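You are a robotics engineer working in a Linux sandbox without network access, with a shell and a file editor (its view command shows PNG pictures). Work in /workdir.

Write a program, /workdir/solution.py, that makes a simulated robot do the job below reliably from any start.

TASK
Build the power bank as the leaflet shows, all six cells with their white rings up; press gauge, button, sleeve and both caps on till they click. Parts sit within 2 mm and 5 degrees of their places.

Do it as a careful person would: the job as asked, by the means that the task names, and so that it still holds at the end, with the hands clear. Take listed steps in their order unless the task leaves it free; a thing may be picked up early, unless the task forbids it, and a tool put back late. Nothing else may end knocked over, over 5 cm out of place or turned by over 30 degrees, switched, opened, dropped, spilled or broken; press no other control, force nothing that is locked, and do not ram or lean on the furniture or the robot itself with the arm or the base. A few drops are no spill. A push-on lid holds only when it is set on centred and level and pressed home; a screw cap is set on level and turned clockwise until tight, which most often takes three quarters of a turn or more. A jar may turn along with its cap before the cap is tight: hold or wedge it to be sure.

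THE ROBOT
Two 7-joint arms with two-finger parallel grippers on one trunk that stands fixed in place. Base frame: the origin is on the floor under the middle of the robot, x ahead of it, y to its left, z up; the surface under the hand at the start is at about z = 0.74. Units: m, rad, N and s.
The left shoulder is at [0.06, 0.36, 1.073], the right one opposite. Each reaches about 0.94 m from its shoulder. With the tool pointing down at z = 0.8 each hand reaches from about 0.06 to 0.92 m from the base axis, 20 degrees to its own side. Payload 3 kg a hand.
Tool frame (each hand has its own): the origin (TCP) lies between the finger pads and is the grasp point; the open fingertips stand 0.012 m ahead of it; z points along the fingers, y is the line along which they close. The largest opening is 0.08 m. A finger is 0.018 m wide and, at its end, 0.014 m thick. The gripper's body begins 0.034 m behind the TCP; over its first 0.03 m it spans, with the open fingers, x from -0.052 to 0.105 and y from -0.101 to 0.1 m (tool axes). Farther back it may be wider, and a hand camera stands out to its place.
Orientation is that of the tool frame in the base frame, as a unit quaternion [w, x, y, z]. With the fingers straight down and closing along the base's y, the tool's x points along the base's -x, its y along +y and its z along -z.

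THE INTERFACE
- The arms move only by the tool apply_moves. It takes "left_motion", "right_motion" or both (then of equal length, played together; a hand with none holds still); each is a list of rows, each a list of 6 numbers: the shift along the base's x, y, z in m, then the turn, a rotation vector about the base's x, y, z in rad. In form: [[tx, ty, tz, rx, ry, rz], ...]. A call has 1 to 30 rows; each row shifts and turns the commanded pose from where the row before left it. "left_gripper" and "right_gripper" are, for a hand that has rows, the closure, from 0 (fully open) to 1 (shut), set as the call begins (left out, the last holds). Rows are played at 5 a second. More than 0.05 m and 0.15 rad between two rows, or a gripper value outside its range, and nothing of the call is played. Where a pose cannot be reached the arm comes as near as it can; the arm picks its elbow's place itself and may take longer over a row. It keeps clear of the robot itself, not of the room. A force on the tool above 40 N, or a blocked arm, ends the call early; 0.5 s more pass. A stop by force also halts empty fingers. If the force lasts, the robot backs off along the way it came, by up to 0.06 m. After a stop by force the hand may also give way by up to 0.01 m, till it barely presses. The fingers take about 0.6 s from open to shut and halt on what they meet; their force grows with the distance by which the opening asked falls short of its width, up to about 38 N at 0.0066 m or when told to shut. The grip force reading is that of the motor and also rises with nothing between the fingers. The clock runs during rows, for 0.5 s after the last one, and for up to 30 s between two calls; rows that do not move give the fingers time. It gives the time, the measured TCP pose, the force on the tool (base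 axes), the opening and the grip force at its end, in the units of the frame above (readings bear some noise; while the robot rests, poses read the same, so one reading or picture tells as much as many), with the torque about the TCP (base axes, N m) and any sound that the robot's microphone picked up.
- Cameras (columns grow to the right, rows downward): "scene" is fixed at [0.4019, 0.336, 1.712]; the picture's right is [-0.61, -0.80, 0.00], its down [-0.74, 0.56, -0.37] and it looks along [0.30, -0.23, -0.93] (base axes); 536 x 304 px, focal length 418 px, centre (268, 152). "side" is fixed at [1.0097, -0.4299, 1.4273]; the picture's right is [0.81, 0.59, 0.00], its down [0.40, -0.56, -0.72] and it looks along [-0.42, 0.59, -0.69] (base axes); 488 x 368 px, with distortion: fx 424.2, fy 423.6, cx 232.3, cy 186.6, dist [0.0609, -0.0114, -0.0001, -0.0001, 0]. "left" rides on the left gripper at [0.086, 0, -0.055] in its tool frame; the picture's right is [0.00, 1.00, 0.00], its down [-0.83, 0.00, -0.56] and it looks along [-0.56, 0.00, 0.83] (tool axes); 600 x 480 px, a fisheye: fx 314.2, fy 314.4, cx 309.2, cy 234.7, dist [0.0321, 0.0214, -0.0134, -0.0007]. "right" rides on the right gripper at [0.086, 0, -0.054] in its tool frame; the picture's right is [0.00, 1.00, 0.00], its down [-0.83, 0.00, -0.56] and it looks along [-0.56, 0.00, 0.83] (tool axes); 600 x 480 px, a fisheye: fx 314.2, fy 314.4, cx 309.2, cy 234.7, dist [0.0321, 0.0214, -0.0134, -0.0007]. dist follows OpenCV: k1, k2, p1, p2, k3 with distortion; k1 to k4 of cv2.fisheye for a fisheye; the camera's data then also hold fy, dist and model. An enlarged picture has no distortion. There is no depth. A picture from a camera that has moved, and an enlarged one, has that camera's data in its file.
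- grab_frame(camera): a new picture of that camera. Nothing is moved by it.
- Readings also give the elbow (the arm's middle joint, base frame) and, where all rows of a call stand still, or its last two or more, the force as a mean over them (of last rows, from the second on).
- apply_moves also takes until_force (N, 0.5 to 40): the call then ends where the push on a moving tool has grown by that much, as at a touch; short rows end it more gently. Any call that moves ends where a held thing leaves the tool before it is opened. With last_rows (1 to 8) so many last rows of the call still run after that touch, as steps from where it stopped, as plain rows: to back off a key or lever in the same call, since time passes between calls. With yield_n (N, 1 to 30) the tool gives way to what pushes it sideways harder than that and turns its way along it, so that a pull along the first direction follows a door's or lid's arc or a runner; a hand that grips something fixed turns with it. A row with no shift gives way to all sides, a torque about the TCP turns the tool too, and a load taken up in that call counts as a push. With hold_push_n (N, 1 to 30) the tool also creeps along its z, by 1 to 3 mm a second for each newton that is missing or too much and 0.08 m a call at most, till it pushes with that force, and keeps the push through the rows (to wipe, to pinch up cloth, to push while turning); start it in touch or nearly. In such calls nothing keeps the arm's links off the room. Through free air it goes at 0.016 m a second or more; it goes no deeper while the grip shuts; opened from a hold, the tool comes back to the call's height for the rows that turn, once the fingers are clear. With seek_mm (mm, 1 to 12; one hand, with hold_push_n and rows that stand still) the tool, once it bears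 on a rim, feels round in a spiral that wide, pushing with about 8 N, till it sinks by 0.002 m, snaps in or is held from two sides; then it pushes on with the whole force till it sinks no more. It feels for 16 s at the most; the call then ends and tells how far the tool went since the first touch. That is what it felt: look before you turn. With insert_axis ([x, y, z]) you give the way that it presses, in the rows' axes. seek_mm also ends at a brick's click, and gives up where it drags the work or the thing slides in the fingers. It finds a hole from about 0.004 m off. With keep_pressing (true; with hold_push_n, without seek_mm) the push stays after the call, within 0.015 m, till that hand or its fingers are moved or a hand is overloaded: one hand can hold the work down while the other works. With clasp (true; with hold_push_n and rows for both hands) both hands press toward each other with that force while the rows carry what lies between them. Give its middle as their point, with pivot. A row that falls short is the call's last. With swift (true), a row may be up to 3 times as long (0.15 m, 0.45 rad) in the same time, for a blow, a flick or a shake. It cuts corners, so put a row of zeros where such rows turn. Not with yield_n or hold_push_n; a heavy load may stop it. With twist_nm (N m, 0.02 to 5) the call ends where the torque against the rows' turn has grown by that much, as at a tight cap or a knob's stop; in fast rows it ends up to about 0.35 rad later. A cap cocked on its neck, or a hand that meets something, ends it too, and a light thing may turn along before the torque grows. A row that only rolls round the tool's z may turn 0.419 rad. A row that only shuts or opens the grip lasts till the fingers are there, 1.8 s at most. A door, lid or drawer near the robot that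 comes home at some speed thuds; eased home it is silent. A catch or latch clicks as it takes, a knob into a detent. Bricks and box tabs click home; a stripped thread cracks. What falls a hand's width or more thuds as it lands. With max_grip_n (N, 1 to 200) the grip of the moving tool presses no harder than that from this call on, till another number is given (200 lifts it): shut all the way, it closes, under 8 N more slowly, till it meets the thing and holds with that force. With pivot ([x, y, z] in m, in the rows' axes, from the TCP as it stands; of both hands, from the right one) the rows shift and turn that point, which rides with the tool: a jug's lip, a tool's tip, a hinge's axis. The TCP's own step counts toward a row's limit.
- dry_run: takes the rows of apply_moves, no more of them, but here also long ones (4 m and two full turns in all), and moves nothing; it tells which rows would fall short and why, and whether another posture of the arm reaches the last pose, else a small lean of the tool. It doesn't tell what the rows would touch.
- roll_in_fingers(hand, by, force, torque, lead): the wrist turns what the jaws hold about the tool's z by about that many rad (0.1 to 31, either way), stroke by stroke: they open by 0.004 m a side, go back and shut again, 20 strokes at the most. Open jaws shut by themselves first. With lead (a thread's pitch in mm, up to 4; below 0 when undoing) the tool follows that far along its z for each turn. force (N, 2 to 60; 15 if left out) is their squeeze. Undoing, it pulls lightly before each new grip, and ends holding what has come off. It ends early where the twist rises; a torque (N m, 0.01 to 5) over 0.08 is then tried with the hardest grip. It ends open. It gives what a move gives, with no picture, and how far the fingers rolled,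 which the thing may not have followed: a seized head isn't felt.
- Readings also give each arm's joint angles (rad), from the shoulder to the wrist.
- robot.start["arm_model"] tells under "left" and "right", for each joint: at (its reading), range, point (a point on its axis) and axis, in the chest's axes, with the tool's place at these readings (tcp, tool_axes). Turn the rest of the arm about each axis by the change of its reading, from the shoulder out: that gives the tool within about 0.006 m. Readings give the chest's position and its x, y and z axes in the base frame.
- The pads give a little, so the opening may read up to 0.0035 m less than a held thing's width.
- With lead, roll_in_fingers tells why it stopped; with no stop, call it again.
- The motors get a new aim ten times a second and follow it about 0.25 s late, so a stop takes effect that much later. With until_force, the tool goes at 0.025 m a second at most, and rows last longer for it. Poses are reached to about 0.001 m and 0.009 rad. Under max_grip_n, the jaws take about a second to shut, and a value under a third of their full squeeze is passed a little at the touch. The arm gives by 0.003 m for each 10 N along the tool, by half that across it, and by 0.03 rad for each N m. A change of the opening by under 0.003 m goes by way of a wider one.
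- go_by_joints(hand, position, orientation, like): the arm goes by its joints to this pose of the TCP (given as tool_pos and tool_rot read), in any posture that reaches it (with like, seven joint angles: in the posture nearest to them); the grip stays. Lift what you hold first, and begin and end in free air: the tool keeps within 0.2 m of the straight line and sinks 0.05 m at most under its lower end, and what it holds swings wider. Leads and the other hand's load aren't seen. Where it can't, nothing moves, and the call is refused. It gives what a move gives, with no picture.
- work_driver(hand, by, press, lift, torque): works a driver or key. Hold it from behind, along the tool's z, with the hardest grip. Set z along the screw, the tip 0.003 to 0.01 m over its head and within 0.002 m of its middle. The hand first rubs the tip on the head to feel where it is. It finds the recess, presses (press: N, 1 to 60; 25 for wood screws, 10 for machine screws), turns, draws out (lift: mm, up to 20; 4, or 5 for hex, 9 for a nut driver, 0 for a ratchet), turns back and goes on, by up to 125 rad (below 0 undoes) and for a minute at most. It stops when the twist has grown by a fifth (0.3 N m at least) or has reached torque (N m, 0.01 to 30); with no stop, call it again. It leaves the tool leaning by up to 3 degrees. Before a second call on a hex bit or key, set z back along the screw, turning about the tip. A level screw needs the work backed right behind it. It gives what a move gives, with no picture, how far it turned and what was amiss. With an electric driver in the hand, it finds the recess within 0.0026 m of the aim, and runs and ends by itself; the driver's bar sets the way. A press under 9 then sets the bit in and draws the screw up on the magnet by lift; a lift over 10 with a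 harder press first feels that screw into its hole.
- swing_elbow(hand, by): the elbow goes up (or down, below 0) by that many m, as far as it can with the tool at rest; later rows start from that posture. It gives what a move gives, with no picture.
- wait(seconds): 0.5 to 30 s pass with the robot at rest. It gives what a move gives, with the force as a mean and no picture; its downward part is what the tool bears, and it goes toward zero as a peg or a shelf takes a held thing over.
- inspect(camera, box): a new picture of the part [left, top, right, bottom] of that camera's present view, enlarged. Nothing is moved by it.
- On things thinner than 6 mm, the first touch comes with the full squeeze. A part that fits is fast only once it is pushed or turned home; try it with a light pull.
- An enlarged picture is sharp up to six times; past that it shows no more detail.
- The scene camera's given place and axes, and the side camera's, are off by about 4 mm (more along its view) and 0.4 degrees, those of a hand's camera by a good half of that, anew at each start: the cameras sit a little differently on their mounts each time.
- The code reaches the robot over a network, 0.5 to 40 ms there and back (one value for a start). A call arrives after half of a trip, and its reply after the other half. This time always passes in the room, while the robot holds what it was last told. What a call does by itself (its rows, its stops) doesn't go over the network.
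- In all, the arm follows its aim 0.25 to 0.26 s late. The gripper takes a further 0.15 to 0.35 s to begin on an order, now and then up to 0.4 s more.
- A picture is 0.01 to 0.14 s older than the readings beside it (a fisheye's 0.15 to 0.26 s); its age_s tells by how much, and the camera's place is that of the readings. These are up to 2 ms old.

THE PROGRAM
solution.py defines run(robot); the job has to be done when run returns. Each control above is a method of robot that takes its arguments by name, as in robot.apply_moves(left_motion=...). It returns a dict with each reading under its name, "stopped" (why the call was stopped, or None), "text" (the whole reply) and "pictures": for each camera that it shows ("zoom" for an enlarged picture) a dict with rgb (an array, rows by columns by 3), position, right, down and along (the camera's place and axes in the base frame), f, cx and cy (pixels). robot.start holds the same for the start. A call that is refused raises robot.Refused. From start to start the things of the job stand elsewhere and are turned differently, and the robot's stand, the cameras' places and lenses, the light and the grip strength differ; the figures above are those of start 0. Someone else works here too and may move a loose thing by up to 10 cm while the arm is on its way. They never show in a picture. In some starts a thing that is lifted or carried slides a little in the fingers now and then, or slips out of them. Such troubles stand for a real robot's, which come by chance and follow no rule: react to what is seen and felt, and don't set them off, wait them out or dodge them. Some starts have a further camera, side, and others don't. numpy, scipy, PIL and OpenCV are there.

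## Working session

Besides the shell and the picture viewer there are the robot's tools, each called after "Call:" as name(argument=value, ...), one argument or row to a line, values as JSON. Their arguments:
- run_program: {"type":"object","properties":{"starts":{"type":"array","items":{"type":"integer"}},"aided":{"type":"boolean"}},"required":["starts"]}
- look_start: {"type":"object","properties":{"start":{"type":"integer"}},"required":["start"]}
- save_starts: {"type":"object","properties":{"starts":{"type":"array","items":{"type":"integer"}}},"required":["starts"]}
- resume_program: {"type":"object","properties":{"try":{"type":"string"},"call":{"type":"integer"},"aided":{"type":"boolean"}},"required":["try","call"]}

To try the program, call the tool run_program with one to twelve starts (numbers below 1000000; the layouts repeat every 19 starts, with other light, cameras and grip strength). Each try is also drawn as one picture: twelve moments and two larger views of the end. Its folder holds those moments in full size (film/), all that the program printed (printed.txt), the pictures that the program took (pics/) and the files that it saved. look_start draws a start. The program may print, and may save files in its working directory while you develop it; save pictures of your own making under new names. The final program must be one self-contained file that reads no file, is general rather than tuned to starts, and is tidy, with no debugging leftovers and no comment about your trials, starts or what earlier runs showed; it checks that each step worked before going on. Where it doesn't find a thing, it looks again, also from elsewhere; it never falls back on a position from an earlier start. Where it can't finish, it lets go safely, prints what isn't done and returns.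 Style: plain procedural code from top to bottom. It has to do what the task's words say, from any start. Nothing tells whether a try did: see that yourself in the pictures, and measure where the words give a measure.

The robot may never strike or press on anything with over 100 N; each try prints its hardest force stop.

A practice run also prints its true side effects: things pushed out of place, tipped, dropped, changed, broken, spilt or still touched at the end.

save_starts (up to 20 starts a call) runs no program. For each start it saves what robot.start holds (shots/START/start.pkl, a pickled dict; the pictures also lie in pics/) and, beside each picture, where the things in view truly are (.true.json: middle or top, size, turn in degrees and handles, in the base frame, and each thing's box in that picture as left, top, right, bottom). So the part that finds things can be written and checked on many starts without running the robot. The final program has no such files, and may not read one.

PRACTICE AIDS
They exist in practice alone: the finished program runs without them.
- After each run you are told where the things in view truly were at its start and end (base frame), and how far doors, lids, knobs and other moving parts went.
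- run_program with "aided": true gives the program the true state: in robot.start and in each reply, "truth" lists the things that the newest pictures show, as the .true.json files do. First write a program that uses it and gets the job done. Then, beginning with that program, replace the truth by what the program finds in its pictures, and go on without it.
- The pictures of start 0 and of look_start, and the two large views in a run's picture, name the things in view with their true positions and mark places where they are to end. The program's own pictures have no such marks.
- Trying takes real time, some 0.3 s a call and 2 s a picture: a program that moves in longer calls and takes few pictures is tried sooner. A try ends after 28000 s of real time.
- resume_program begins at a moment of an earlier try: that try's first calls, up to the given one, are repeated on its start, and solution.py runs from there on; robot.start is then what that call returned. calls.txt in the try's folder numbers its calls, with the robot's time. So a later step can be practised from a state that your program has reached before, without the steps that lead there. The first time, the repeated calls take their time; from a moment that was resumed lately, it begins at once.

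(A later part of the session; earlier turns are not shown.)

```bash
cd /workdir; cat src/p7_act.py
```

```text
# ---------------------------------------------------------------- moving things

def things_at_rest():
    return without(STATE["things"], STATE["held"] and STATE["held"]["thing"])


def carried_points(hand, opening):
    """Points on the gripper and on what it holds, each with the room that it needs on the way."""
    gap, held = float(reading(hand, "finger_gap")), STATE["held"]
    points = gripper_points(min(gap, opening or gap), abs(gap - (opening or gap)) / 2)[:, :3]
    if held:
        points = np.vstack([points, out_of(held["grip"], held["thing"]["shape"]["cloud"])])
    return np.c_[points, np.full(len(points), 14 * MM)]


def shortfall(hand, frames, opening=None):
    """How much higher each of these tool poses has to be for the arm, with what it holds, to pass over everything."""
    maps = obstacles(things_at_rest())
    return -np.minimum(headroom(maps[PASSING], frames, carried_points(hand, opening)), wrist_room(hand, frames, maps))


def travel(hand, goal, opening=None):
    """Goes to a pose, no higher than is needed to pass over everything; with a load it goes slowly and keeps low."""
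    start, loaded = STATE["aim"][hand], bool(STATE["held"])
    frames = np.array([start] + between(hand, start, goal, 0.02, 0.12))
    if loaded:
        frames[:, 2, 3] = min(start[2, 3], goal[2, 3])
    needed = maximum_filter1d(frames[:, 2, 3] + shortfall(hand, frames, opening), 5)
    needed = np.minimum(np.maximum.accumulate(needed), np.maximum.accumulate(needed[::-1])[::-1])
    frames[:, 2, 3] = np.maximum(frames[:, 2, 3], needed)
    if loaded and start[2, 3] > frames[0, 2, 3]:
        frames[:4, 2, 3] = np.maximum(frames[:4, 2, 3], start[2, 3] - 0.02 * np.arange(len(frames[:4])))
    if frames[0, 2, 3] > start[2, 3] + MM:
        move(hand, [[frames[0]]], 0.025)
    descends = frames[-1, 2, 3] > goal[2, 3] + MM
    across = list(frames[1:] if loaded else frames[:0:-2][::-1])
    move(hand, [across] if descends and loaded else [across, [goal]], 0.03 if loaded else 0.045, opening)
    if descends and loaded:
        move(hand, [[goal]], 5 * MM, until_force=6)


def go_home(hand):
    """Takes an arm back to its waiting place, and into its usual posture."""
    if not is_at(hand, HOME[hand], 0.02, 0.2):
        try:
            travel(hand, HOME[hand])
        except Trouble:
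            play(hand, [[0, 0, 0.02, 0, 0, 0]] * int(max(1.0 - tool(hand)[2, 3], 0.02) / 0.02))
    if winding(hand) > 0.5 or not is_at(hand, HOME[hand], 0.02, 0.2):
        unwind(hand)


def use(hand):
    """Sends the other arm out of the way, and brings this one into its usual posture if it is far from that."""
    go_home(other(hand))
    if winding(hand) > 1.8:
        go_home(hand)
    STATE["hand"] = hand


def viewpoint(hand, thing, rotations, slants):
    """The first tool pose in easy reach from which the camera sees the thing at one of these slants, or None."""
    frames = np.array([pose(middle(thing) + rotation @ ((0.135 + 1.2 * thing["shape"]["radius"]) * np.array(
        [np.sin(slant), 0, -np.cos(slant)]) - STATE["mount"][hand][:3, 3]), rotation) for rotation in rotations for slant in slants])
    rises = np.maximum(shortfall(hand, frames), 0)
    frames[:, 2, 3] += rises
    return next(iter(frames[(rises < 0.1) & (strain(hand, frames) < 1)]), None)


def go_over(hand, thing, frame, opening=None):
    """Goes where the camera looks down on the thing, with the tool turned as in that pose."""
    goal = viewpoint(hand, thing, [frame[:3, :3]], (0.2, 0.3, 0.4, 0.5, 0.1))
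    travel(hand, shifted(frame, 0.07 * UP) if goal is None else goal, opening)


def grip_frame(plan):
    return plan["thing"]["pose"] @ plan["spin"] @ plan["grip"]["tool"]


def examine(hand, thing):
    """Looks closely at a thing, from where the hand is and if need be from the side, and corrects its pose."""
    things, views, before = STATE["things"], [look(hand, [thing], 14 * MM)], middle(thing)
    score = locate(thing, views, (7, 4, 2, 1), things, NEAR)
    askew = not thing["flat"] or tilt_of(thing["pose"]) > 0.1
    if askew and thing["shape"]["half"].min() < 15 * MM or score < 0.5 or thing["name"] == "dust cap":
        lean, yaw = tool_angles(hand, tool(hand))
        aside = viewpoint(hand, thing, [turn(lean) @ yawed(yaw + twist) @ DOWN for twist in (1.3, -1.3, 0.7, -0.7)], (0.55, 0.7))
        if aside is not None:
            travel(hand, aside)
            views.append(look(hand, [thing], 14 * MM))
        score = locate(thing, views, (7, 4, 2, 1), things)
    if thing["shape"]["radius"] < 0.02 and (score < 0.6 or not thing["flat"]):
        place = np.r_[middle(thing)[:2], 0]
        floor = heights_at(ground([each for each in things if "tray" in each["name"]]), place)
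        choose_pose(thing, [shifted(resting(thing["name"], yawed(yaw) @ turn(np.radians([*rest, 0])), floor)["pose"], place)
                            for rest in KINDS[thing["name"]][3] for yaw in np.arange(12) * np.pi / 6], views, (5, 2.5, 1), things)
        score = locate(thing, views, (2, 1), things)
    tell_sides(thing, views, (2, 1), things)
    if score < 0.3:
        STATE["unsure"] = True
        STATE["mistakes"].append((thing["name"], before))
        raise Trouble(f"the {thing['name']} is not where it was")
    thing["views"] = views


def examine_anyhow(thing):
    """Looks closely at a thing with the nearer hand, turned in any way that suits the arm."""
    hand = min(HANDS, key=lambda each: norm(middle(thing) - SHOULDER[each]))
    use(hand)
    out = unit((middle(thing) - SHOULDER[hand]) * [1, 1, 0])
    goal = viewpoint(hand, thing, [turn(np.cross(out, UP) * lean) @ yawed(np.arctan2(out[1], out[0]) + twist) @ DOWN
                                   for lean in (0, 0.3, 0.6) for twist in (0, -0.7, 0.7)], (0.3, 0.5))
    if goal is None:
        raise Trouble(f"the {thing['name']} is out of reach")
    travel(hand, goal)
    examine(hand, thing)


def approach_way(frame):
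    """The most upright direction along which open fingers leave a grip."""
    return unit(UP - frame[:3, 1] * frame[2, 1])


def tips_below(frame, width, thing):
    """How far the fingertips reach down past the lowest point of the thing."""
    return cloud(thing)[:, 2].min() - out_of(frame, gripper_points(width, 0)[:, :3])[:, 2].min()


def take(plan):
    """Grips the thing of a plan and lifts it a little."""
    hand, thing, width = plan["hand"], plan["thing"], plan["grip"]["width"]
    frame = grip_frame(plan)
    hover = max(cloud(thing)[:, 2].max() - frame[2, 3] + 22 * MM, 10 * MM)
    travel(hand, shifted(frame, hover * approach_way(frame)), opening_for(width, plan["margin"]))
    views, close = thing.pop("views"), look(hand, [thing])
    locate(thing, views + [close], (3, 1.5, 0.8), STATE["things"], NEAR)
    radii, slack = ((1.5, 0.8), STEADY) if thing["flat"] else ((3, 1.5, 0.8), NEAR)
    if refine([thing], [close], radii, STATE["things"], slack) < 0.25:
        STATE["unsure"] = True
        raise Trouble(f"the {thing['name']} has moved")
    frame = grip_frame(plan)
    shallow = headroom(ground(without(STATE["things"], thing)), frame[None], gripper_points(width, 0))[0] < 0.8 * MM \
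        or thing["shape"]["height"] < 2 * MM and tips_below(frame, width, thing) < MM
    move(hand, [[shifted(frame, hover * approach_way(frame))], [shifted(frame, 1.5 * MM * UP)]], 5 * MM, until_force=6)
    settle(hand, shifted(frame, shallow * MM * UP), 0.7 * MM, 0.6 * MM)
    if shallow:
        lower(hand, 3 * MM, 2, 0.5 * MM)
    send(hand, [STILL] * 5, opening=0)
    gap = float(reading(hand, "finger_gap"))
    if not max(width - 4.5 * MM, MM) < gap < np.ptp(into(frame, cloud(thing))[:, 1]) + 2 * MM:
        send(hand, [STILL] * 4, opening=opening_for(width, plan["margin"]))
        STATE["unsure"] = True
        raise Trouble(f"the fingers missed the {thing['name']}")
    off = inverse(tool(hand)) @ frame
    grip = pose(off[:3, 3] * [1, 0, 1], turn(rotvec(off[:3, :3]) * [0, 1, 0])) @ inverse(plan["grip"]["tool"])
    STATE["held"] = {"hand": hand, "thing": thing, "grip": grip, "width": max(width, gap), "up": frame[2, :3]}
    move(hand, [[shifted(STATE["aim"][hand], 12 * MM * UP)]], 6 * MM)


def check_grip(view, radii):
    """Finds how the held thing sits in the fingers: as it did, unless the view clearly shows that it has slid."""
    held, frame = STATE["held"], view["tool"]
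    kept, slid = [dict(held["thing"], pose=frame @ held["grip"]) for _ in range(2)]
    others, slack = things_at_rest(), IN_GRIP * np.repeat([1, min(1, kept["shape"]["radius"] / 0.04) ** 2], 3)
    kept_score = refine([kept], [view], radii, others, slack, frame[:3, :3])
    slid_score = refine([slid], [view], (7, 4, *radii), others, SLID, frame[:3, :3], tries=150)
    share = 0.5 if norm(rotvec((inverse(kept["pose"]) @ slid["pose"])[:3, :3])) > 0.2 else 0.8
    has_slid = kept_score < share * slid_score and (slid_score - kept_score) * np.sqrt(slid["marks"]) > 2.2
    held["thing"]["pose"] = (slid if has_slid else kept)["pose"]
    held["grip"] = inverse(frame) @ held["thing"]["pose"]


def let_go(hand, margin):
    """Opens the fingers by that margin and draws them back."""
    held, STATE["held"] = STATE["held"], None
    send(hand, [STILL] * 5, opening=opening_for(held["width"], margin))
    frame = tool(hand)
    rise = max(cloud(held["thing"])[:, 2].max() - frame[2, 3] + 22 * MM, 10 * MM)
    move(hand, [[shifted(frame, rise * approach_way(frame))]], 0.01)


def set_down(goal, margin):
    """Sets the held thing down in that pose on the table."""
    held = STATE["held"]
    hand, thing = held["hand"], held["thing"]
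    travel(hand, shifted(goal @ inverse(held["grip"]), 0.02 * UP))
    check_grip(look(hand, [thing], 10 * MM), (2, 1, 0.5))
    frame = goal @ inverse(held["grip"])
    frame[2, 3] += max(tips_below(frame, held["width"], dict(thing, pose=goal)), 0)
    move(hand, [[shifted(frame, 0.02 * UP)]], 4 * MM, until_force=4)
    if not lower(hand, 16 * MM, 4, 4 * MM):
        lower(hand, 7 * MM, 2.5)
    if tool(hand)[2, 3] > frame[2, 3] + 2.5 * MM:
        STATE["mistakes"].append(("place", goal[:3, 3]))
        raise Trouble(f"something is in the way of the {thing['name']}")
    thing["pose"] = shifted(goal, (tool(hand) - frame)[:3, 3] * [1, 1, 0])
    let_go(hand, margin)
    thing["pose"] = settled(thing, thing["pose"])["pose"]


# ---------------------------------------------------------------- putting parts together

def fit_stack(names, views, radii, slack):
    """Fits the named members of the stack to the views; the others move along."""
    group = [thing for thing in STATE["stack"] if names is None or thing["name"] in names]
    before = group[0]["pose"]
    score = refine(group, views, radii, STATE["things"], slack, tries=80)
    for thing in without(STATE["stack"], *group):
        thing["pose"] = group[0]["pose"] @ inverse(before) @ thing["pose"]
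    return score


def aim(step, plan):
    """Brings the held part close over its seat, looks at both, and gives the tool's pose with the part seated."""
    hand, thing, held, base = plan["hand"], plan["thing"], STATE["held"], member(step["base"])
    go_over(hand, base, base["pose"] @ plan["seat"] @ inverse(held["grip"]))
    check_grip(look(hand, [thing], 10 * MM), (2, 1, 0.5, 0.3))
    slid = held["grip"] @ plan["grip"]["tool"]
    if norm(slid[:3, 3]) > step["leeway"] or norm(rotvec(slid[:3, :3])) > 0.2:
        raise Trouble(f"the {thing['name']} has slid in the fingers")
    if fit_stack(None, [look(hand, STATE["stack"], 10 * MM)], (7, 4, 2, 1), LEVEL) < 0.3:
        STATE["unsure"] = True
        raise Trouble("the power bank is not where it was")
    seated = base["pose"] @ plan["seat"] @ inverse(held["grip"])
    travel(hand, shifted(seated, (step["clear"] + 7 * MM) * UP))
    for height in sorted({step["clear"], step["mouth"]}, reverse=True):
        move(hand, [[shifted(seated, (height + 7 * MM) * UP)]], 5 * MM, until_force=5)
        view = look(hand, [thing, *[each for each in STATE["stack"] if each["name"] in step["guides"]]])
        check_grip(view, (1.5, 0.7, 0.3))
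        fit_stack(step["guides"], [view], (2, 1.2, 0.7, 0.3), STEADY)
        seated = base["pose"] @ plan["seat"] @ inverse(held["grip"])
    return seated


def rub(step, hand, seated):
    """Slides the part lightly over its seat in a widening spiral, turning it a little to and fro, till it sinks."""
    frames = [pose(seated[:3, 3] + yawed(25 * share)[0] * share * 2.4 * MM, yawed(0.012 * np.sin(0.9 * number)) @ seated[:3, :3])
              for number, share in enumerate(np.sqrt(np.arange(72) / 72))]
    for first in range(0, len(frames), 6):
        if tool(hand)[2, 3] > seated[2, 3] + step["mouth"] - 0.8 * MM:
            send(hand, np.array(rows_through(tool(hand), frames[first:first + 6])) * [1, 1, 0, 0, 0, 1], hold_push_n=2)
            STATE["aim"][hand] = tool(hand)


def feel_in(step, hand, seated):
    """Touches down at a few likely spots, and rubs round at the last; tells whether the part has sunk into its seat."""
    spots, snaps, left = grid(np.arange(-30, 31), np.arange(-30, 31)) * 0.1 * MM, STATE["snaps"], step["mouth"]
    belief = np.exp(-0.5 * (norm(spots) / (0.6 * MM)) ** 2)
    for attempt in range(4):
        spot = spots[np.argmax(cv2.GaussianBlur(belief.reshape(61, 61), (0, 0), 4))]
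        start, top = STATE["aim"][hand], shifted(seated, [*spot, min(left, step["mouth"]) + 2 * MM])
        send(hand, rows_through(start, [shifted(start, max(top[2, 3] - start[2, 3], 0) * UP), top, top]))
        lower(hand, tool(hand)[2, 3] - seated[2, 3] + 1.7 * MM - step["rest"], 4)
        if attempt == 3 and STATE["snaps"] == snaps and tool(hand)[2, 3] < seated[2, 3] + step["mouth"] + 2.5 * MM:
            rub(step, hand, seated)
        left = tool(hand)[2, 3] - seated[2, 3]
        if STATE["snaps"] == snaps and left < step["mouth"] - 0.8 * MM and (step["clicks"] or left > step["rest"] + 0.8 * MM):
            bear_down(hand, step["push"], seated[2, 3] + step["rest"])
            left = tool(hand)[2, 3] - seated[2, 3]
        if STATE["snaps"] > snaps or left < min(step["rest"] + 1.3 * MM, step["mouth"] - 0.8 * MM):
            for each in STATE["stack"] if attempt == 3 else []:
                each["pose"] = shifted(each["pose"], (tool(hand) - seated)[:3, 3] * [0.7, 0.7, 0])
            return True
        belief *= 1 - 0.8 * np.exp(-0.5 * (norm(spots - (tool(hand) - seated)[:2, 3]) / (0.35 * MM)) ** 2)
    move(hand, [[shifted(tool(hand), (step["clear"] + 7 * MM - left) * UP)]], 5 * MM)
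    return False


def over_part(hand, goal, tips, yaws):
    """The tool pose nearest to the present one with the fingertips at that height (mm) over a part's seat."""
    frames = [goal @ upright_grip(0, 0, tips, yaw, 0)["tool"] for yaw in yaws]
    return max(frames, key=lambda frame: frame[:3, 0] @ tool(hand)[:3, 0] + 3 * (strain(hand, frame) < 1))


def press_home(hand, thing, goal, force):
    """Presses on the middle of a part with the fingertips, up to that force or till it clicks."""
    frame = over_part(hand, goal, thing["shape"]["height"] / MM, (0, 180) if thing["name"] == "top cap" else (90, 270))
    travel(hand, shifted(frame, 0.015 * UP))
    send(hand, [STILL] * 5, opening=0.035 if thing["name"] in ("grey", "red", "blue", "sleeve") else 0.0)
    if lower(hand, 0.018, 3, 1.5 * MM) and tool(hand)[2, 3] < frame[2, 3] + 7 * MM:
        bear_down(hand, force)
    move(hand, [[shifted(frame, 0.02 * UP)]], 0.01)


def square_up(hand, thing, goal, height):
    """Closes the fingers, just over the foot's rim, on a board that has caught on it, one way and then the other."""
    for yaws, half in zip(((90, 270), (0, 180)), thing["shape"]["half"]):
        frame = over_part(hand, goal, height / MM + 0.4, yaws)
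        travel(hand, shifted(frame, 0.012 * UP), 2 * half + 10 * MM)
        move(hand, [[shifted(frame, MM * UP)]], 4 * MM, until_force=4)
        settle(hand, frame, 0.25 * MM, 0.25 * MM)
        send(hand, [STILL] * 5, opening=2 * half - 1.5 * MM)
        send(hand, [STILL] * 5, opening=2 * half + 10 * MM)
        move(hand, [[shifted(frame, 0.015 * UP)]], 0.01)


def sits_right(step, plan):
    """Looks at a part from two places and tells whether it sits in its seat."""
    hand, thing, base = plan["hand"], plan["thing"], member(step["base"])
    views = [look(hand, [thing, base])]
    go_over(hand, thing, tool(hand), None if reading(hand, "finger_gap") > 5 * MM else 0.04)
    views.append(look(hand, [thing, base]))
    thing["pose"] = base["pose"] @ plan["seat"]
    STATE["stack"].append(thing)
    fit_stack(None, views, (3, 1.5, 0.8), (1.5 * MM, 1.5 * MM, *LEVEL[2:5], 0.03))
    STATE["stack"].pop()
    goal, free = thing["pose"], dict(thing)
    seated_score = refine([thing], views, (1.5, 0.8, 0.6), STATE["things"], STEADY)
    free_score = refine([free], views, (7, 4, 1.5, 0.8, 0.6), without(STATE["things"], thing), ASKEW, tries=150)
    rise = np.max(corners(free)[:, 2] - corners(thing)[:, 2])
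    if seated_score > 0.2 and (seated_score > 0.8 * free_score or (rise < 1.8 * MM and norm(middle(free) - middle(thing)) < 2 * MM)):
        return True
    thing["pose"] = free["pose"] if free_score > 0.2 else goal
    return False


def open_joints():
    """How many of the joints in the stack have not snapped together, or have popped apart since."""
    return sum(bool(each["step"].get("clicks")) for each in STATE["stack"]) - STATE["snaps"] + STATE["pops"]


def push_sleeve_down(hand, lift):
    """Grips the sleeve well below the top cap, lifts it by that much and pushes it onto the foot."""
    frame, snaps = over_part(hand, member("sleeve")["pose"], 55, (90, 270)), STATE["snaps"]
    travel(hand, shifted(frame, 0.055 * UP), 0.066)
    move(hand, [[frame]], 8 * MM, until_force=5)
    send(hand, [STILL] * 7, opening=0)
    if STATE["snaps"] == snaps:
        send(hand, [[0, 0, lift, 0, 0, 0], STILL, STILL])
        bear_down(hand, 9)
    send(hand, [STILL] * 5, opening=0.066)
    move(hand, [[shifted(frame, 0.055 * UP)]], 0.012)


def close_joints(hand):
    """Snaps together again what a push has popped apart; most likely that is the sleeve, else one of the last parts."""
    names = [each["name"] for each in STATE["stack"]]
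    last = STATE["stack"][-2:] if "dust cap" in names else STATE["stack"][-1:]
    for attempt in range(4):
        if open_joints() > 0 and "sleeve" in names:
            push_sleeve_down(hand, 3 * MM * (attempt % 2))
        if open_joints() > 0:
            press_home(hand, last[attempt % len(last)], last[attempt % len(last)]["pose"], 15 + 3 * attempt)
    if open_joints() > 0:
        print("A joint has popped apart and has not clicked again.")
    STATE["snaps"] += open_joints()


def insert(step, plan):
    """Puts the held part into its seat, presses it home if it has to click, and checks it."""
    hand, thing, base = plan["hand"], plan["thing"], member(step["base"])
    snaps = STATE["snaps"]
    if step["rest"] < step["mouth"]:
        if not any(feel_in(step, hand, aim(step, plan)) for _ in range(3)):
            raise Trouble(f"the {thing['name']} doesn't go in")
    else:
        seated = aim(step, plan)
        seated[2, 3] = corners(base)[:, 2].max() + 12.6 * MM
        move(hand, [[shifted(seated, MM * UP)]], 3 * MM, until_force=4)
        settle(hand, seated, 0.25 * MM, 0.45 * MM)
    let_go(hand, TIGHT if thing["name"] == "cell" else ROOMY)
    for attempt in range(3):
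        if attempt and step["rest"] >= step["mouth"]:
            square_up(hand, thing, base["pose"] @ plan["seat"], step["mouth"])
        elif (attempt or step["clicks"]) and STATE["snaps"] == snaps:
            press_home(hand, thing, base["pose"] @ plan["seat"], (15 if step["clicks"] else 7) + 3 * attempt)
        right, clicked = sits_right(step, plan), step["clicks"] and STATE["snaps"] > snaps
        if clicked or right and (attempt == 2 or not step["clicks"]):
            if step["clicks"] and not clicked:
                print(f"The {thing['name']} is pressed home, but no click was heard.")
                STATE["snaps"] += 1
            thing.update(step=step, pose=thing["pose"] if right else base["pose"] @ plan["seat"])
            STATE["stack"].append(thing)
            return close_joints(hand)
    raise Trouble(f"the {thing['name']} doesn't sit right")
```

```bash
cd /workdir; cat src/p8_run.py
```

```text
# ---------------------------------------------------------------- the job

def new_step(name, base, place, mouth, grips, turns=(0, 180), rest=0.0, clear=0.0, leeway=3.0, push=10.0, guides=None,
             clicks=False):
    """A step of the leaflet; lengths in mm.

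    The part goes to that place of its base. Mouth, rest and clear are heights over this seat: where it begins to go in,
    where the fingers let it go, and where it is clear of the stack. It may slide in the fingers by the leeway, and they
    push it in with that force at the most. The guides are the parts by which its seat is found.
    """
    seats = np.array([pose(np.array(place) * MM, yawed(np.radians(yaw))) for yaw in turns])
    return {"name": name, "base": base, "seats": seats, "mouth": mouth * MM, "rest": rest * MM, "clear": max(clear, mouth) * MM,
            "leeway": leeway * MM, "push": push, "grips": [upright_grip(*grip) for grip in grips], "guides": guides or [base],
            "clicks": clicks}


def edge_grips(width, length, *heights):
    return [(0, 0, tips, yaw, size, 0.5 * number + (yaw == 0))
            for number, tips in enumerate(heights) for yaw, size in ((90, width), (0, length))]


def leaflet_steps():
    """The cells go in in an order, and with the fingers turned and set off, so that these pass the cells already there."""
    cells = [(-10.5, 0, 180, 0), (10.5, 0, 0, 2), (-10.5, 21, 90, 2), (-10.5, -21, -90, 2), (10.5, 21, 45, 5), (10.5, -21, -45, 5)]
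    green = new_step("green", "foot", (0, 0, 3), 7, edge_grips(44, 65, -2.0, 0.5), rest=7.5, leeway=2)
    return [
        {"name": "foot", "next": green},
        green,
        new_step("grey", "foot", (0, 0, 4.9), 5.1, edge_grips(44, 65, 7)),
        *[new_step("cell", "grey", (x, y, 1.6), 10, [(offset, 0, 49, 0, 18.3)], turns=[outward], leeway=2.5)
          for x, y, outward, offset in cells],
        new_step("red", "grey", (0, 0, 58.6), 8, edge_grips(44, 65, 1.8, 5.8), guides=["cell", "grey"], leeway=5),
        new_step("yellow", "red", (0, 0, 9.6), 5.6, edge_grips(43, 64, -1.9, 0.4), rest=1.9, leeway=2),
        new_step("blue", "red", (0, 0, 10.7), 4.5, [(0, 23, 5.5, 90, 15.4), (0, 23, 5.5, 0, 8, 1), (0, 0, 0.4, 90, 43, 2)],
                 guides=["red", "yellow"]),
        new_step("gauge", "blue", (0, 0, 1.6), 2, [(0, 0, 4.5, 90, 26), (0, 0, 5.8, 90, 26, 0.7)], clicks=True),
        new_step("button", "blue", (*SWITCH_PLACE, 4.8), 2.7, [(0, 0, 3.2, 0, 10), (0, 0, 5.8, 0, 10, 0.7)],
                 turns=(90, 270), leeway=3.5, clicks=True),
        new_step("sleeve", "foot", (0, 0, 4), 6, edge_grips(52.3, 73.3, 66), clear=87, leeway=8, clicks=True),
        new_step("top cap", "sleeve", (0, 0, 76), 10.5, edge_grips(52.2, 73.2, 4), rest=1.3, leeway=3.5, push=5, clicks=True),
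        new_step("dust cap", "blue", (*PORT_PLACE, 6.2), 6.5, [(0, 0, 10.5, 90, 12), (0, 0, 10.5, 0, 4, 1)],
                 rest=1.7, push=7, guides=["blue", "top cap"], clicks=True),
    ]


def is_in_reach(plan):
    """Asks the arm whether it can follow a plan, and notes the pose that it can't take."""
    hand, goals = plan["hand"], []
    for frame in (grip_frame(plan), plan["goal"] @ plan["grip"]["tool"]):
        goals += [shifted(frame, 0.07 * UP), frame, shifted(frame, 0.07 * UP)]
        if not reaches(hand, goals):
            STATE["failures"].append((hand, frame, 5.0))
            return False
    return True


def do_step(step):
    """Moves things till the step's part is in its place."""
    for _ in range(24):
        targets = [thing for thing in loose_things() if thing["name"] == step["name"]]
        plan = next_transfer(step, targets) if targets else None
        if not plan:
            unexamined = [thing for thing in targets if "views" not in thing]
            if not unexamined:
                STATE["unsure"] = True
                raise Trouble(f"there is no way to take the {step['name']}" if targets else f"the {step['name']} was not found")
            examine_anyhow(unexamined[0])
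            continue
        hand, thing = plan["hand"], plan["thing"]
        use(hand)
        if not is_in_reach(plan):
            continue
        STATE["trying"] = [(hand, grip_frame(plan), 0.7)]
        if not any(view["hand"] == hand for view in thing.get("views", [])):
            go_over(hand, thing, grip_frame(plan), opening_for(plan["grip"]["width"], plan["margin"]))
            examine(hand, thing)
            continue
        take(plan)
        if "seat" in plan:
            insert(step, plan)
            return
        set_down(plan["goal"], plan["put_margin"])
        if thing["name"] == step["name"] == "foot" and tilt_of(thing["pose"]) < 0.1:
            go_over(hand, thing, tool(hand))
            examine(hand, thing)
            if thing["flat"] and tilt_of(thing["pose"]) < 0.1:
                thing["step"] = step
                STATE["stack"].append(thing)
                return
    raise Trouble(f"the {step['name']} doesn't come nearer to its place")


def free_hand():
    """Sets down what is held on a free place: flat, or else with the tool leaning as it did when it took it."""
    held = STATE["held"]
    hand, thing, maps = held["hand"], held["thing"], obstacles(things_at_rest())
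    move(hand, [[shifted(tool(hand), 0.015 * UP)]], 5 * MM)
    maps[TIGHT] = np.where(maps[TIGHT] < TABLE_Z + 6 * MM, maps[TIGHT] - 3 * MM, maps[TIGHT])
    axis = np.argmax(np.abs(thing["pose"][2, :3]))
    for upward in (np.eye(3)[axis] * np.sign(thing["pose"][2, axis]), held["up"] @ held["grip"][:3, :3]):
        pick = {"hand": hand, "grip": {"tool": inverse(held["grip"]), "width": held["width"]}, "cost": 0.0}
        for plan in transfers([pick], *free_places(thing, upward, STATE["things"], []), maps):
            if reaches(hand, [plan["goal"] @ pick["grip"]["tool"]]):
                return set_down(plan["goal"], plan["put_margin"])
    raise Trouble(f"there is no free place for the {thing['name']}")


def clear_hands():
    """Leaves both hands empty and away from the table."""
    for attempt in range(4):
        try:
            if STATE["held"] and attempt < 3:
                free_hand()
            elif STATE["held"]:
                STATE["unsure"], hand = True, STATE["held"]["hand"]
                lower(hand, tool(hand)[2, 3] - TABLE_Z, 3, 4 * MM)
                let_go(hand, TIGHT)
            for hand in (STATE["hand"], other(STATE["hand"])):
                go_home(hand)
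            return
        except (Trouble, STATE["robot"].Refused) as trouble:
            print(f"While clearing the hands: {trouble}.")


def steps_left(steps):
    return without(steps, *[thing["step"] for thing in STATE["stack"]])


def build(steps):
    """Does the steps in their order, each again after a setback, till they are done or one has failed too often."""
    setbacks = {id(step): 0 for step in steps}
    while steps_left(steps) and max(setbacks.values()) < 7:
        step = steps_left(steps)[0]
        try:
            if STATE["unsure"] or setbacks[id(step)] > 1:
                survey()
                step = steps_left(steps)[0]
            do_step(step)
            print(f"The {step['name']} is in place.")
        except (Trouble, STATE["robot"].Refused) as trouble:
            print(f"Trouble with the {step['name']}: {trouble}.")
            setbacks[id(step)] += 1
            STATE["failures"] += STATE.pop("trying", [])
            clear_hands()


def run(robot):
    begin(robot)
    for hand in HANDS:
        move(hand, [[HOME[hand]]], opening=0.08)
        calibrate(hand)
    steps = leaflet_steps()
    build(steps)
    clear_hands()
    left = ", ".join(step["name"] for step in steps_left(steps))
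    print(f"Not done: {left}." if left else "The power bank is built.")
```

```bash
cd /workdir; cat dev/mz.sh; for s in 52 53 55 57; do echo "== $s"; grep -n "is in place\|Trouble\|popped" runs/028_start$s/log.txt | tail -5 | cut -c1-120; grep -i "heard" runs/028_start$s/calls.txt | cut -c1-10 | tr '\n' ' '; done; head -c 600 runs/028_start52/moves.txt
```

```text
#!/bin/sh
# compact: call, function, z, force, heard
awk -v a=$2 -v b=$3 '$1>=a && $1<=b' /workdir/runs/$1/moves.txt | python3 -c "
import sys,re
last=None; out=[]
for l in sys.stdin:
    m=re.match(r'\s*(\d+)\s+\S+ (\w) (\S*) ?\d+ \((\S+) (\S+) (\S+)\) yaw (\S+) tilt (\S+) F \[(.*?)\] gap (\S+) q\S+(.*)',l)
    if not m: continue
    f=m[3].replace('move<','').replace('<<genexpr>','').replace('<insert','')
    F=[float(x) for x in m[9].split()]
    t='%.1f/%.0f'%(float(m[6]),F[2])+('*' if 'stopped' in m[11] else '')+''.join(' !'+w for w in ('snap','pop') if w in m[11])
    if f!=last: out.append('\n%s %s (%.1f %.1f) g%s:'%(m[1],f[:30],float(m[4]),float(m[5]),m[10])); last=f
    out.append(t)
print(' '.join(out))"
== 52
580: 755 1142.8 >> The sleeve is in place.
610: 791 1195.1 >> The top cap is in place.
671: 927 1375.0 >> Trouble with the dust cap: the dust cap doesn't sit right.
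721:1147 1660.1   >> A joint has popped apart and has not clicked again.
723:1147 1660.1 >> The dust cap is in place.
== 53
452: 569  805.6 >> The gauge is in place.
480: 599  843.5 >> The button is in place.
512: 631  891.3 >> The sleeve is in place.
543: 682  961.9 >> The top cap is in place.
576: 745 1048.7 >> The dust cap is in place.
== 55
395: 481  685.8 >> The gauge is in place.
423: 510  723.1 >> The button is in place.
455: 541  765.1 >> The sleeve is in place.
485: 589  832.4 >> The top cap is in place.
525: 676  953.6 >> The dust cap is in place.
== 57
413: 523  785.0 >> The gauge is in place.
441: 552  826.3 >> The button is in place.
487: 618  917.4 >> The sleeve is in place.
534: 697 1049.0 >> The top cap is in place.
574: 792 1183.2 >> The dust cap is in place.
   1    1.6 l move 5 (398.90 450.70 1019.70) yaw -0.00 tilt 0.00 F [ 0.9 -0.1  0.4] gap 80.0/0 q0.2 
   4    5.1 r move 14 (399.60 -450.40 1019.70) yaw -0.00 tilt 0.00 F [-0.1 -0.1  0.4] gap 80.1/0 q0.3 
   7    8.8 r move<photograph_table<survey 15 (775.20 -145.90 996.10) yaw -80.18 tilt 0.26 F [-0.4  1.1 -0.5] gap 80.1/0 q0.3 
  10   12.0 r move<photograph_table<survey 13 (688.30 -160.60 994.60) yaw -0.23 tilt 0.26 F [-0.1 -0.2 -0.4] gap 80.1/0 q0.2 
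  13   14.7 r move<photograph_table<survey 11 (777.20 -177.30 994.80) yaw 71.45 tilt 0.11 F [0.2 0.2 0.2] gap 80.1/0 q0.3 
  16   18.1 r move<p
```

```bash
cd /workdir; dev/mz.sh 028_start52 770 1150 | cut -c1-330 | grep -v "travel\|go_over"
```

```text
770 settle<take (823.3 -125.7) g64.5/0: 758.8/0 758.6/-0 
772 take (823.6 -124.6) g52.0/29: 759.4/2 770.3/0 
780 aim (706.9 -35.4) g52.0/29: 859.1/-1 
782 feel_in (706.8 -35.1) g52.0/29: 854.8/0 
783 lower<feel_in (707.7 -36.1) g52.0/29: 843.3/0* 
784 bear_down<feel_in (707.2 -36.0) g52.0/29: 843.4/1 843.1/2 
786 let_go (707.3 -35.7) g63.6/0: 842.3/-1 !snap 856.8/0 
802 take (633.6 -94.6) g16.0/0: 768.5/0 
803 settle<take (634.0 -95.0) g16.0/0: 768.6/-0 767.6/0 
805 take (634.1 -95.1) g2.9/29: 767.6/0 779.6/0 
811 set_down (589.7 115.6) g2.9/29: 788.6/0 
812 lower<set_down (590.1 115.7) g2.9/29: 772.2/-0 767.6/0* 
814 let_go<set_down (590.0 115.7) g16.1/0: 767.6/0 784.2/0 
827 take (595.5 118.8) g24.1/0: 769.3/1 
828 settle<take (595.7 119.7) g24.1/0: 768.2/-0 768.2/0 767.1/-0 767.3/0 767.4/-0 
833 take (595.0 119.7) g11.4/29: 767.4/-0 778.8/-0 
841 aim (683.3 -35.4) g11.4/29: 862.6/0 
843 feel_in (683.8 -35.4) g11.4/29: 856.9/0 
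844 lower<feel_in (683.7 -35.8) g11.4/29: 850.1/2 
845 let_go (683.1 -35.4) g24.2/0: 849.5/0 866.4/0 
849 press_home (684.8 -36.0) g0.0/21: 869.5/0 
850 lower<press_home (685.4 -36.1) g0.0/22: 857.4/1* 
851 bear_down<press_home (685.4 -36.0) g0.0/21: 857.4/2 857.3/4 857.3/5 857.2/6 857.3/7 857.0/7 !pop 857.0/9 857.0/10 856.9/10 856.9/12 856.9/12 856.9/14 856.9/14 856.8/15 856.8/15 
866 press_home (685.8 -37.8) g0.0/21: 873.8/0 
871 press_home (686.8 -35.5) g0.2/23: 869.0/0 
872 lower<press_home (686.3 -36.1) g0.2/22: 857.9/1* 
873 bear_down<press_home (686.3 -36.3) g0.2/23: 857.2/-0 857.2/-0 857.1/2 857.1/3 857.0/5 857.0/6 857.0/6 856.9/7 857.0/8 856.9/8 856.9/9 856.9/9 856.8/13 856.8/13 856.8/14 856.8/14 856.8/16 856.7/16 856.7/18 856.7/18 
893 press_home (684.1 -36.3) g0.2/22: 873.3/-0 
898 press_home (685.4 -34.0) g0.0/23: 867.4/0 
899 lower<press_home (686.2 -34.0) g0.0/23: 857.5/0* 
900 bear_down<press_home (686.0 -34.7) g0.0/23: 857.8/0 857.8/0 857.3/1 857.2/3 857.2/4 857.2/7 857.2/6 857.2/6 857.1/7 857.0/6 857.0/8 856.9/11 856.9/10 856.9/12 856.9/14 856.9/13 856.9/14 856.8/16 856.8/17 856.8/17 856.8/19 856.8/19 856.7/20 856.7/22 
924 press_home (686.3 -34.5) g0.0/23: 873.6/-1 
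929 unwind<go_home<clear_hands (399.9 -449.9) g39.9/0: 1019.9/-0 
940 take (689.7 -34.2) g24.4/0: 852.4/-0 
941 settle<take (689.5 -34.0) g24.4/0: 851.3/0 
942 take (689.6 -34.0) g11.2/29: 851.4/1 863.1/-0 
950 aim (687.7 -33.9) g11.2/28: 863.2/0 
952 feel_in (688.1 -33.8) g11.2/29: 858.2/-0 
953 lower<feel_in (688.9 -33.3) g11.2/29: 850.8/4 
954 let_go (688.6 -33.7) g24.4/0: 849.6/-0 865.8/1 
958 press_home (690.9 -33.4) g0.1/22: 869.6/-0 
959 lower<press_home (690.1 -33.7) g0.1/22: 858.4/2* 
960 bear_down<press_home (690.1 -33.7) g0.1/22: 858.3/2 858.3/2 857.8/3 857.8/4 857.7/7 857.7/5 857.7/7 857.7/8 857.7/8 857.7/8 857.1/10 !pop 857.1/12 857.1/12 857.1/13 857.1/14 857.1/16 
976 press_home (689.6 -33.4) g0.1/21: 872.6/-0 
981 press_home (687.9 -33.4) g0.0/22: 868.8/1 
982 lower<press_home (688.2 -33.9) g0.0/22: 858.4/1* !snap 
983 bear_down<press_home (687.9 -34.3) g0.0/23: 858.2/2 858.1/3 857.1/3 857.1/2 857.1/4 857.1/4 857.1/6 857.1/6 856.9/8 856.9/9 856.9/8 856.9/9 856.8/10 856.8/12 856.8/12 856.8/13 856.7/15 856.7/16 856.7/17 856.7/17 856.7/16 856.7/18 
1005 press_home (687.0 -34.4) g0.0/23: 873.1/-1 
1010 push_sleeve_down<close_joints (714.3 -37.3) g66.2/0: 815.9/-1 816.0/-0 816.2/0 816.2/0 
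1014 bear_down<push_sleeve_down<clo (714.3 -33.5) g52.1/29: 816.0/2 816.0/1 815.0/3 !snap 
1017 push_sleeve_down<close_joints (713.8 -33.7) g66.5/0: 814.1/0 872.2/-0 
1020 press_home<close_joints (712.4 -34.1) g0.0/23: 859.9/-0 
1021 lower<press_home<close_joints (712.6 -33.9) g0.0/23: 846.3/1* 
1022 bear_down<press_home<close_joi (712.6 -33.9) g0.0/23: 846.3/1 846.2/3 846.1/4 846.1/4 846.1/4 846.1/7 846.0/6 846.0/7 845.8/8 !pop 846.0/9 845.9/14 845.9/10 845.8/11 845.8/11 845.8/14 845.7/14 845.7/15 
1039 press_home<close_joints (712.3 -34.1) g0.0/23: 861.5/-1 865.7/-0 
1043 push_sleeve_down<close_joints (713.5 -33.5) g65.8/0: 816.7/-0 817.0/0 !snap 817.0/-0 872.9/-0 
1048 press_home<close_joints (689.9 -33.5) g0.0/21: 869.7/1 
1049 lower<press_home<close_joints (690.4 -33.2) g0.0/22: 857.4/1* 
1050 bear_down<press_home<close_joi (690.4 -33.2) g0.0/22: 857.4/2 857.3/3 857.3/5 857.3/5 857.2/6 857.3/5 857.2/7 857.2/9 857.2/9 857.2/10 857.2/11 857.1/10 857.0/14 857.0/14 856.9/13 !pop 856.9/15 856.8/16 856.8/18 
1068 press_home<close_joints (689.3 -33.7) g0.0/22: 872.4/0 
1070 push_sleeve_down<close_joints (714.2 -33.9) g65.8/0: 815.8/0 816.1/1 816.1/-0 
1073 bear_down<push_sleeve_down<clo (714.3 -33.6) g52.4/29: 815.8/2 815.7/2 815.3/1 !snap 
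1076 push_sleeve_down<close_joints (714.4 -33.9) g66.3/0: 814.1/-1 870.8/0 
1079 press_home<close_joints (714.3 -35.0) g0.0/22: 860.2/0 
1080 lower<press_home<close_joints (714.6 -34.7) g0.0/22: 846.4/1* 
1081 bear_down<press_home<close_joi (714.6 -34.7) g0.0/22: 846.5/-0 846.3/2 846.3/2 846.3/3 846.2/5 846.2/3 846.1/5 846.1/5 846.1/7 845.9/8 !pop 845.9/8 845.9/9 845.9/9 845.9/11 845.8/12 845.8/14 845.8/13 845.7/15 845.7/15 845.5/17 845.5/17 845.5/18 845.4/20 845.4/19 845.3/21 845.3/20 845.4/22 
1108 press_home<close_joints (713.4 -34.7) g0.0/22: 864.5/-0 
1111 push_sleeve_down<close_joints (713.7 -33.9) g66.6/0: 815.6/-0 815.9/1 817.6/-1 
1114 bear_down<push_sleeve_down<clo (713.4 -33.9) g52.3/29: 817.3/-2 816.9/-2 816.5/-1 815.8/1 815.7/1 814.9/2 !snap !pop 
1120 push_sleeve_down<close_joints (713.3 -34.2) g66.2/0: 814.4/-0 871.7/-0 
1123 press_home<close_joints (689.9 -33.6) g0.0/22: 869.1/-1 
1124 lower<press_home<close_joints (690.2 -33.3) g0.0/22: 857.1/1* 
1125 bear_down<press_home<close_joi (689.4 -33.2) g0.0/22: 857.1/2 857.0/3 856.7/3 856.6/5 856.6/4 856.3/6 856.3/7 856.3/8 856.2/10 856.2/11 856.2/11 856.1/13 856.1/12 856.1/15 856.1/15 856.1/16 856.1/16 856.1/18 856.0/20 856.0/20 855.9/20 !pop 855.7/20 !snap 
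1147 press_home<close_joints (690.5 -33.0) g0.0/22: 873.4/0 
```

```bash
cd /workdir; for a in "53 705 745" "55 615 676" "57 735 792"; do set -- $a; echo; echo "== $1"; dev/mz.sh 028_start$1 $2 $3 | cut -c1-300 | grep -v "travel\|go_over\|take\|set_down"; done
```

```text
== 53

705 feel_in (654.8 160.0) g10.8/38: 853.6/0 
706 lower<feel_in (654.3 160.4) g10.8/37: 849.0/1* 
707 bear_down<feel_in (654.4 160.4) g10.8/37: 848.7/2 847.3/0 847.5/0 846.5/-0 845.4/-0 
712 let_go (654.4 160.4) g23.9/0: 845.4/-0 860.0/1 
716 press_home (655.3 159.9) g0.0/29: 864.4/1 
717 lower<press_home (655.4 159.9) g0.0/28: 851.7/1* 
718 bear_down<press_home (655.5 159.9) g0.0/29: 851.5/2 851.5/2 851.3/5 851.3/6 851.3/6 851.1/7 851.1/7 851.1/7 851.1/8 851.0/10 851.0/8 850.9/11 !pop 850.9/10 850.9/12 850.9/12 850.9/13 850.8/15 !snap 
735 press_home (654.4 159.9) g0.0/28: 867.8/0 
740 push_sleeve_down<close_joints (632.5 160.2) g66.1/0: 810.8/-0 810.8/-0 810.8/1 
743 bear_down<push_sleeve_down<clo (632.4 160.1) g52.2/37: 810.9/3 !snap 
744 push_sleeve_down<close_joints (632.5 160.3) g65.9/0: 810.0/1 865.3/-1

== 55

615 bear_down<feel_in (692.6 27.5) g3.1/28: 849.1/2 
616 let_go (692.5 27.3) g16.2/0: 848.4/0 865.7/-1 
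620 press_home (691.6 26.4) g0.0/21: 870.0/-0 
621 lower<press_home (691.3 27.4) g0.0/22: 856.7/0* 
622 bear_down<press_home (691.2 27.5) g0.0/21: 856.6/2 856.5/3 856.3/4 856.3/4 856.2/6 856.2/6 855.9/7 855.9/7 855.8/9 855.8/11 855.8/10 855.8/12 855.7/13 855.7/14 855.7/15 855.7/16 
638 press_home (691.2 26.9) g0.0/20: 872.9/-1 
643 press_home (691.9 27.6) g0.0/22: 870.0/-1 
644 lower<press_home (691.8 27.9) g0.0/22: 856.6/0* 
645 bear_down<press_home (691.8 28.0) g0.0/21: 856.5/2 856.3/4 856.3/4 856.2/4 856.2/5 856.2/5 856.1/6 856.2/8 856.2/9 856.2/11 856.1/13 856.1/12 856.1/12 856.1/13 856.1/16 856.1/16 856.1/17 856.1/16 855.7/18 !snap !pop 
664 press_home (691.3 26.2) g0.0/22: 872.4/-1 
669 push_sleeve_down<close_joints (710.8 15.8) g65.9/0: 817.5/0 816.2/0 816.3/0 
672 bear_down<push_sleeve_down<clo (711.1 15.8) g52.3/28: 816.3/0 816.3/-0 816.3/2 !snap 
675 push_sleeve_down<close_joints (710.1 15.6) g66.2/0: 815.5/0 871.9/0

== 57

735 let_go (654.8 -78.3) g15.7/0: 866.1/0 
738 press_home (654.8 -78.6) g0.0/26: 869.9/0 
739 lower<press_home (655.1 -78.9) g0.0/26: 856.5/0* 
740 bear_down<press_home (655.0 -78.9) g0.0/26: 856.1/1 856.1/3 856.1/4 856.1/5 856.0/7 855.9/6 !pop 855.9/6 855.9/8 855.8/8 855.8/11 855.8/10 855.9/11 855.9/16 
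753 press_home (654.7 -78.0) g0.0/25: 873.3/-1 
758 press_home (655.2 -77.9) g0.1/26: 869.0/0 
759 lower<press_home (655.4 -78.7) g0.1/26: 856.8/1* !snap 
760 bear_down<press_home (655.4 -78.7) g0.1/26: 856.7/2 856.7/3 856.6/5 856.5/5 856.5/6 856.2/7 856.2/6 856.0/9 856.0/9 856.0/10 856.0/11 855.9/12 855.9/12 855.9/13 855.8/15 855.8/14 855.8/17 855.8/17 855.8/17 855.7/20 
780 press_home (655.8 -78.5) g0.1/26: 873.2/1 
785 push_sleeve_down<close_joints (676.2 -91.0) g66.0/0: 815.4/-0 815.5/-1 815.5/0 
788 bear_down<push_sleeve_down<clo (676.3 -91.1) g52.5/33: 815.3/2 815.2/3 814.1/3 !snap 
791 push_sleeve_down<close_joints (676.7 -90.6) g66.5/0: 813.4/1 871.0/-0
```

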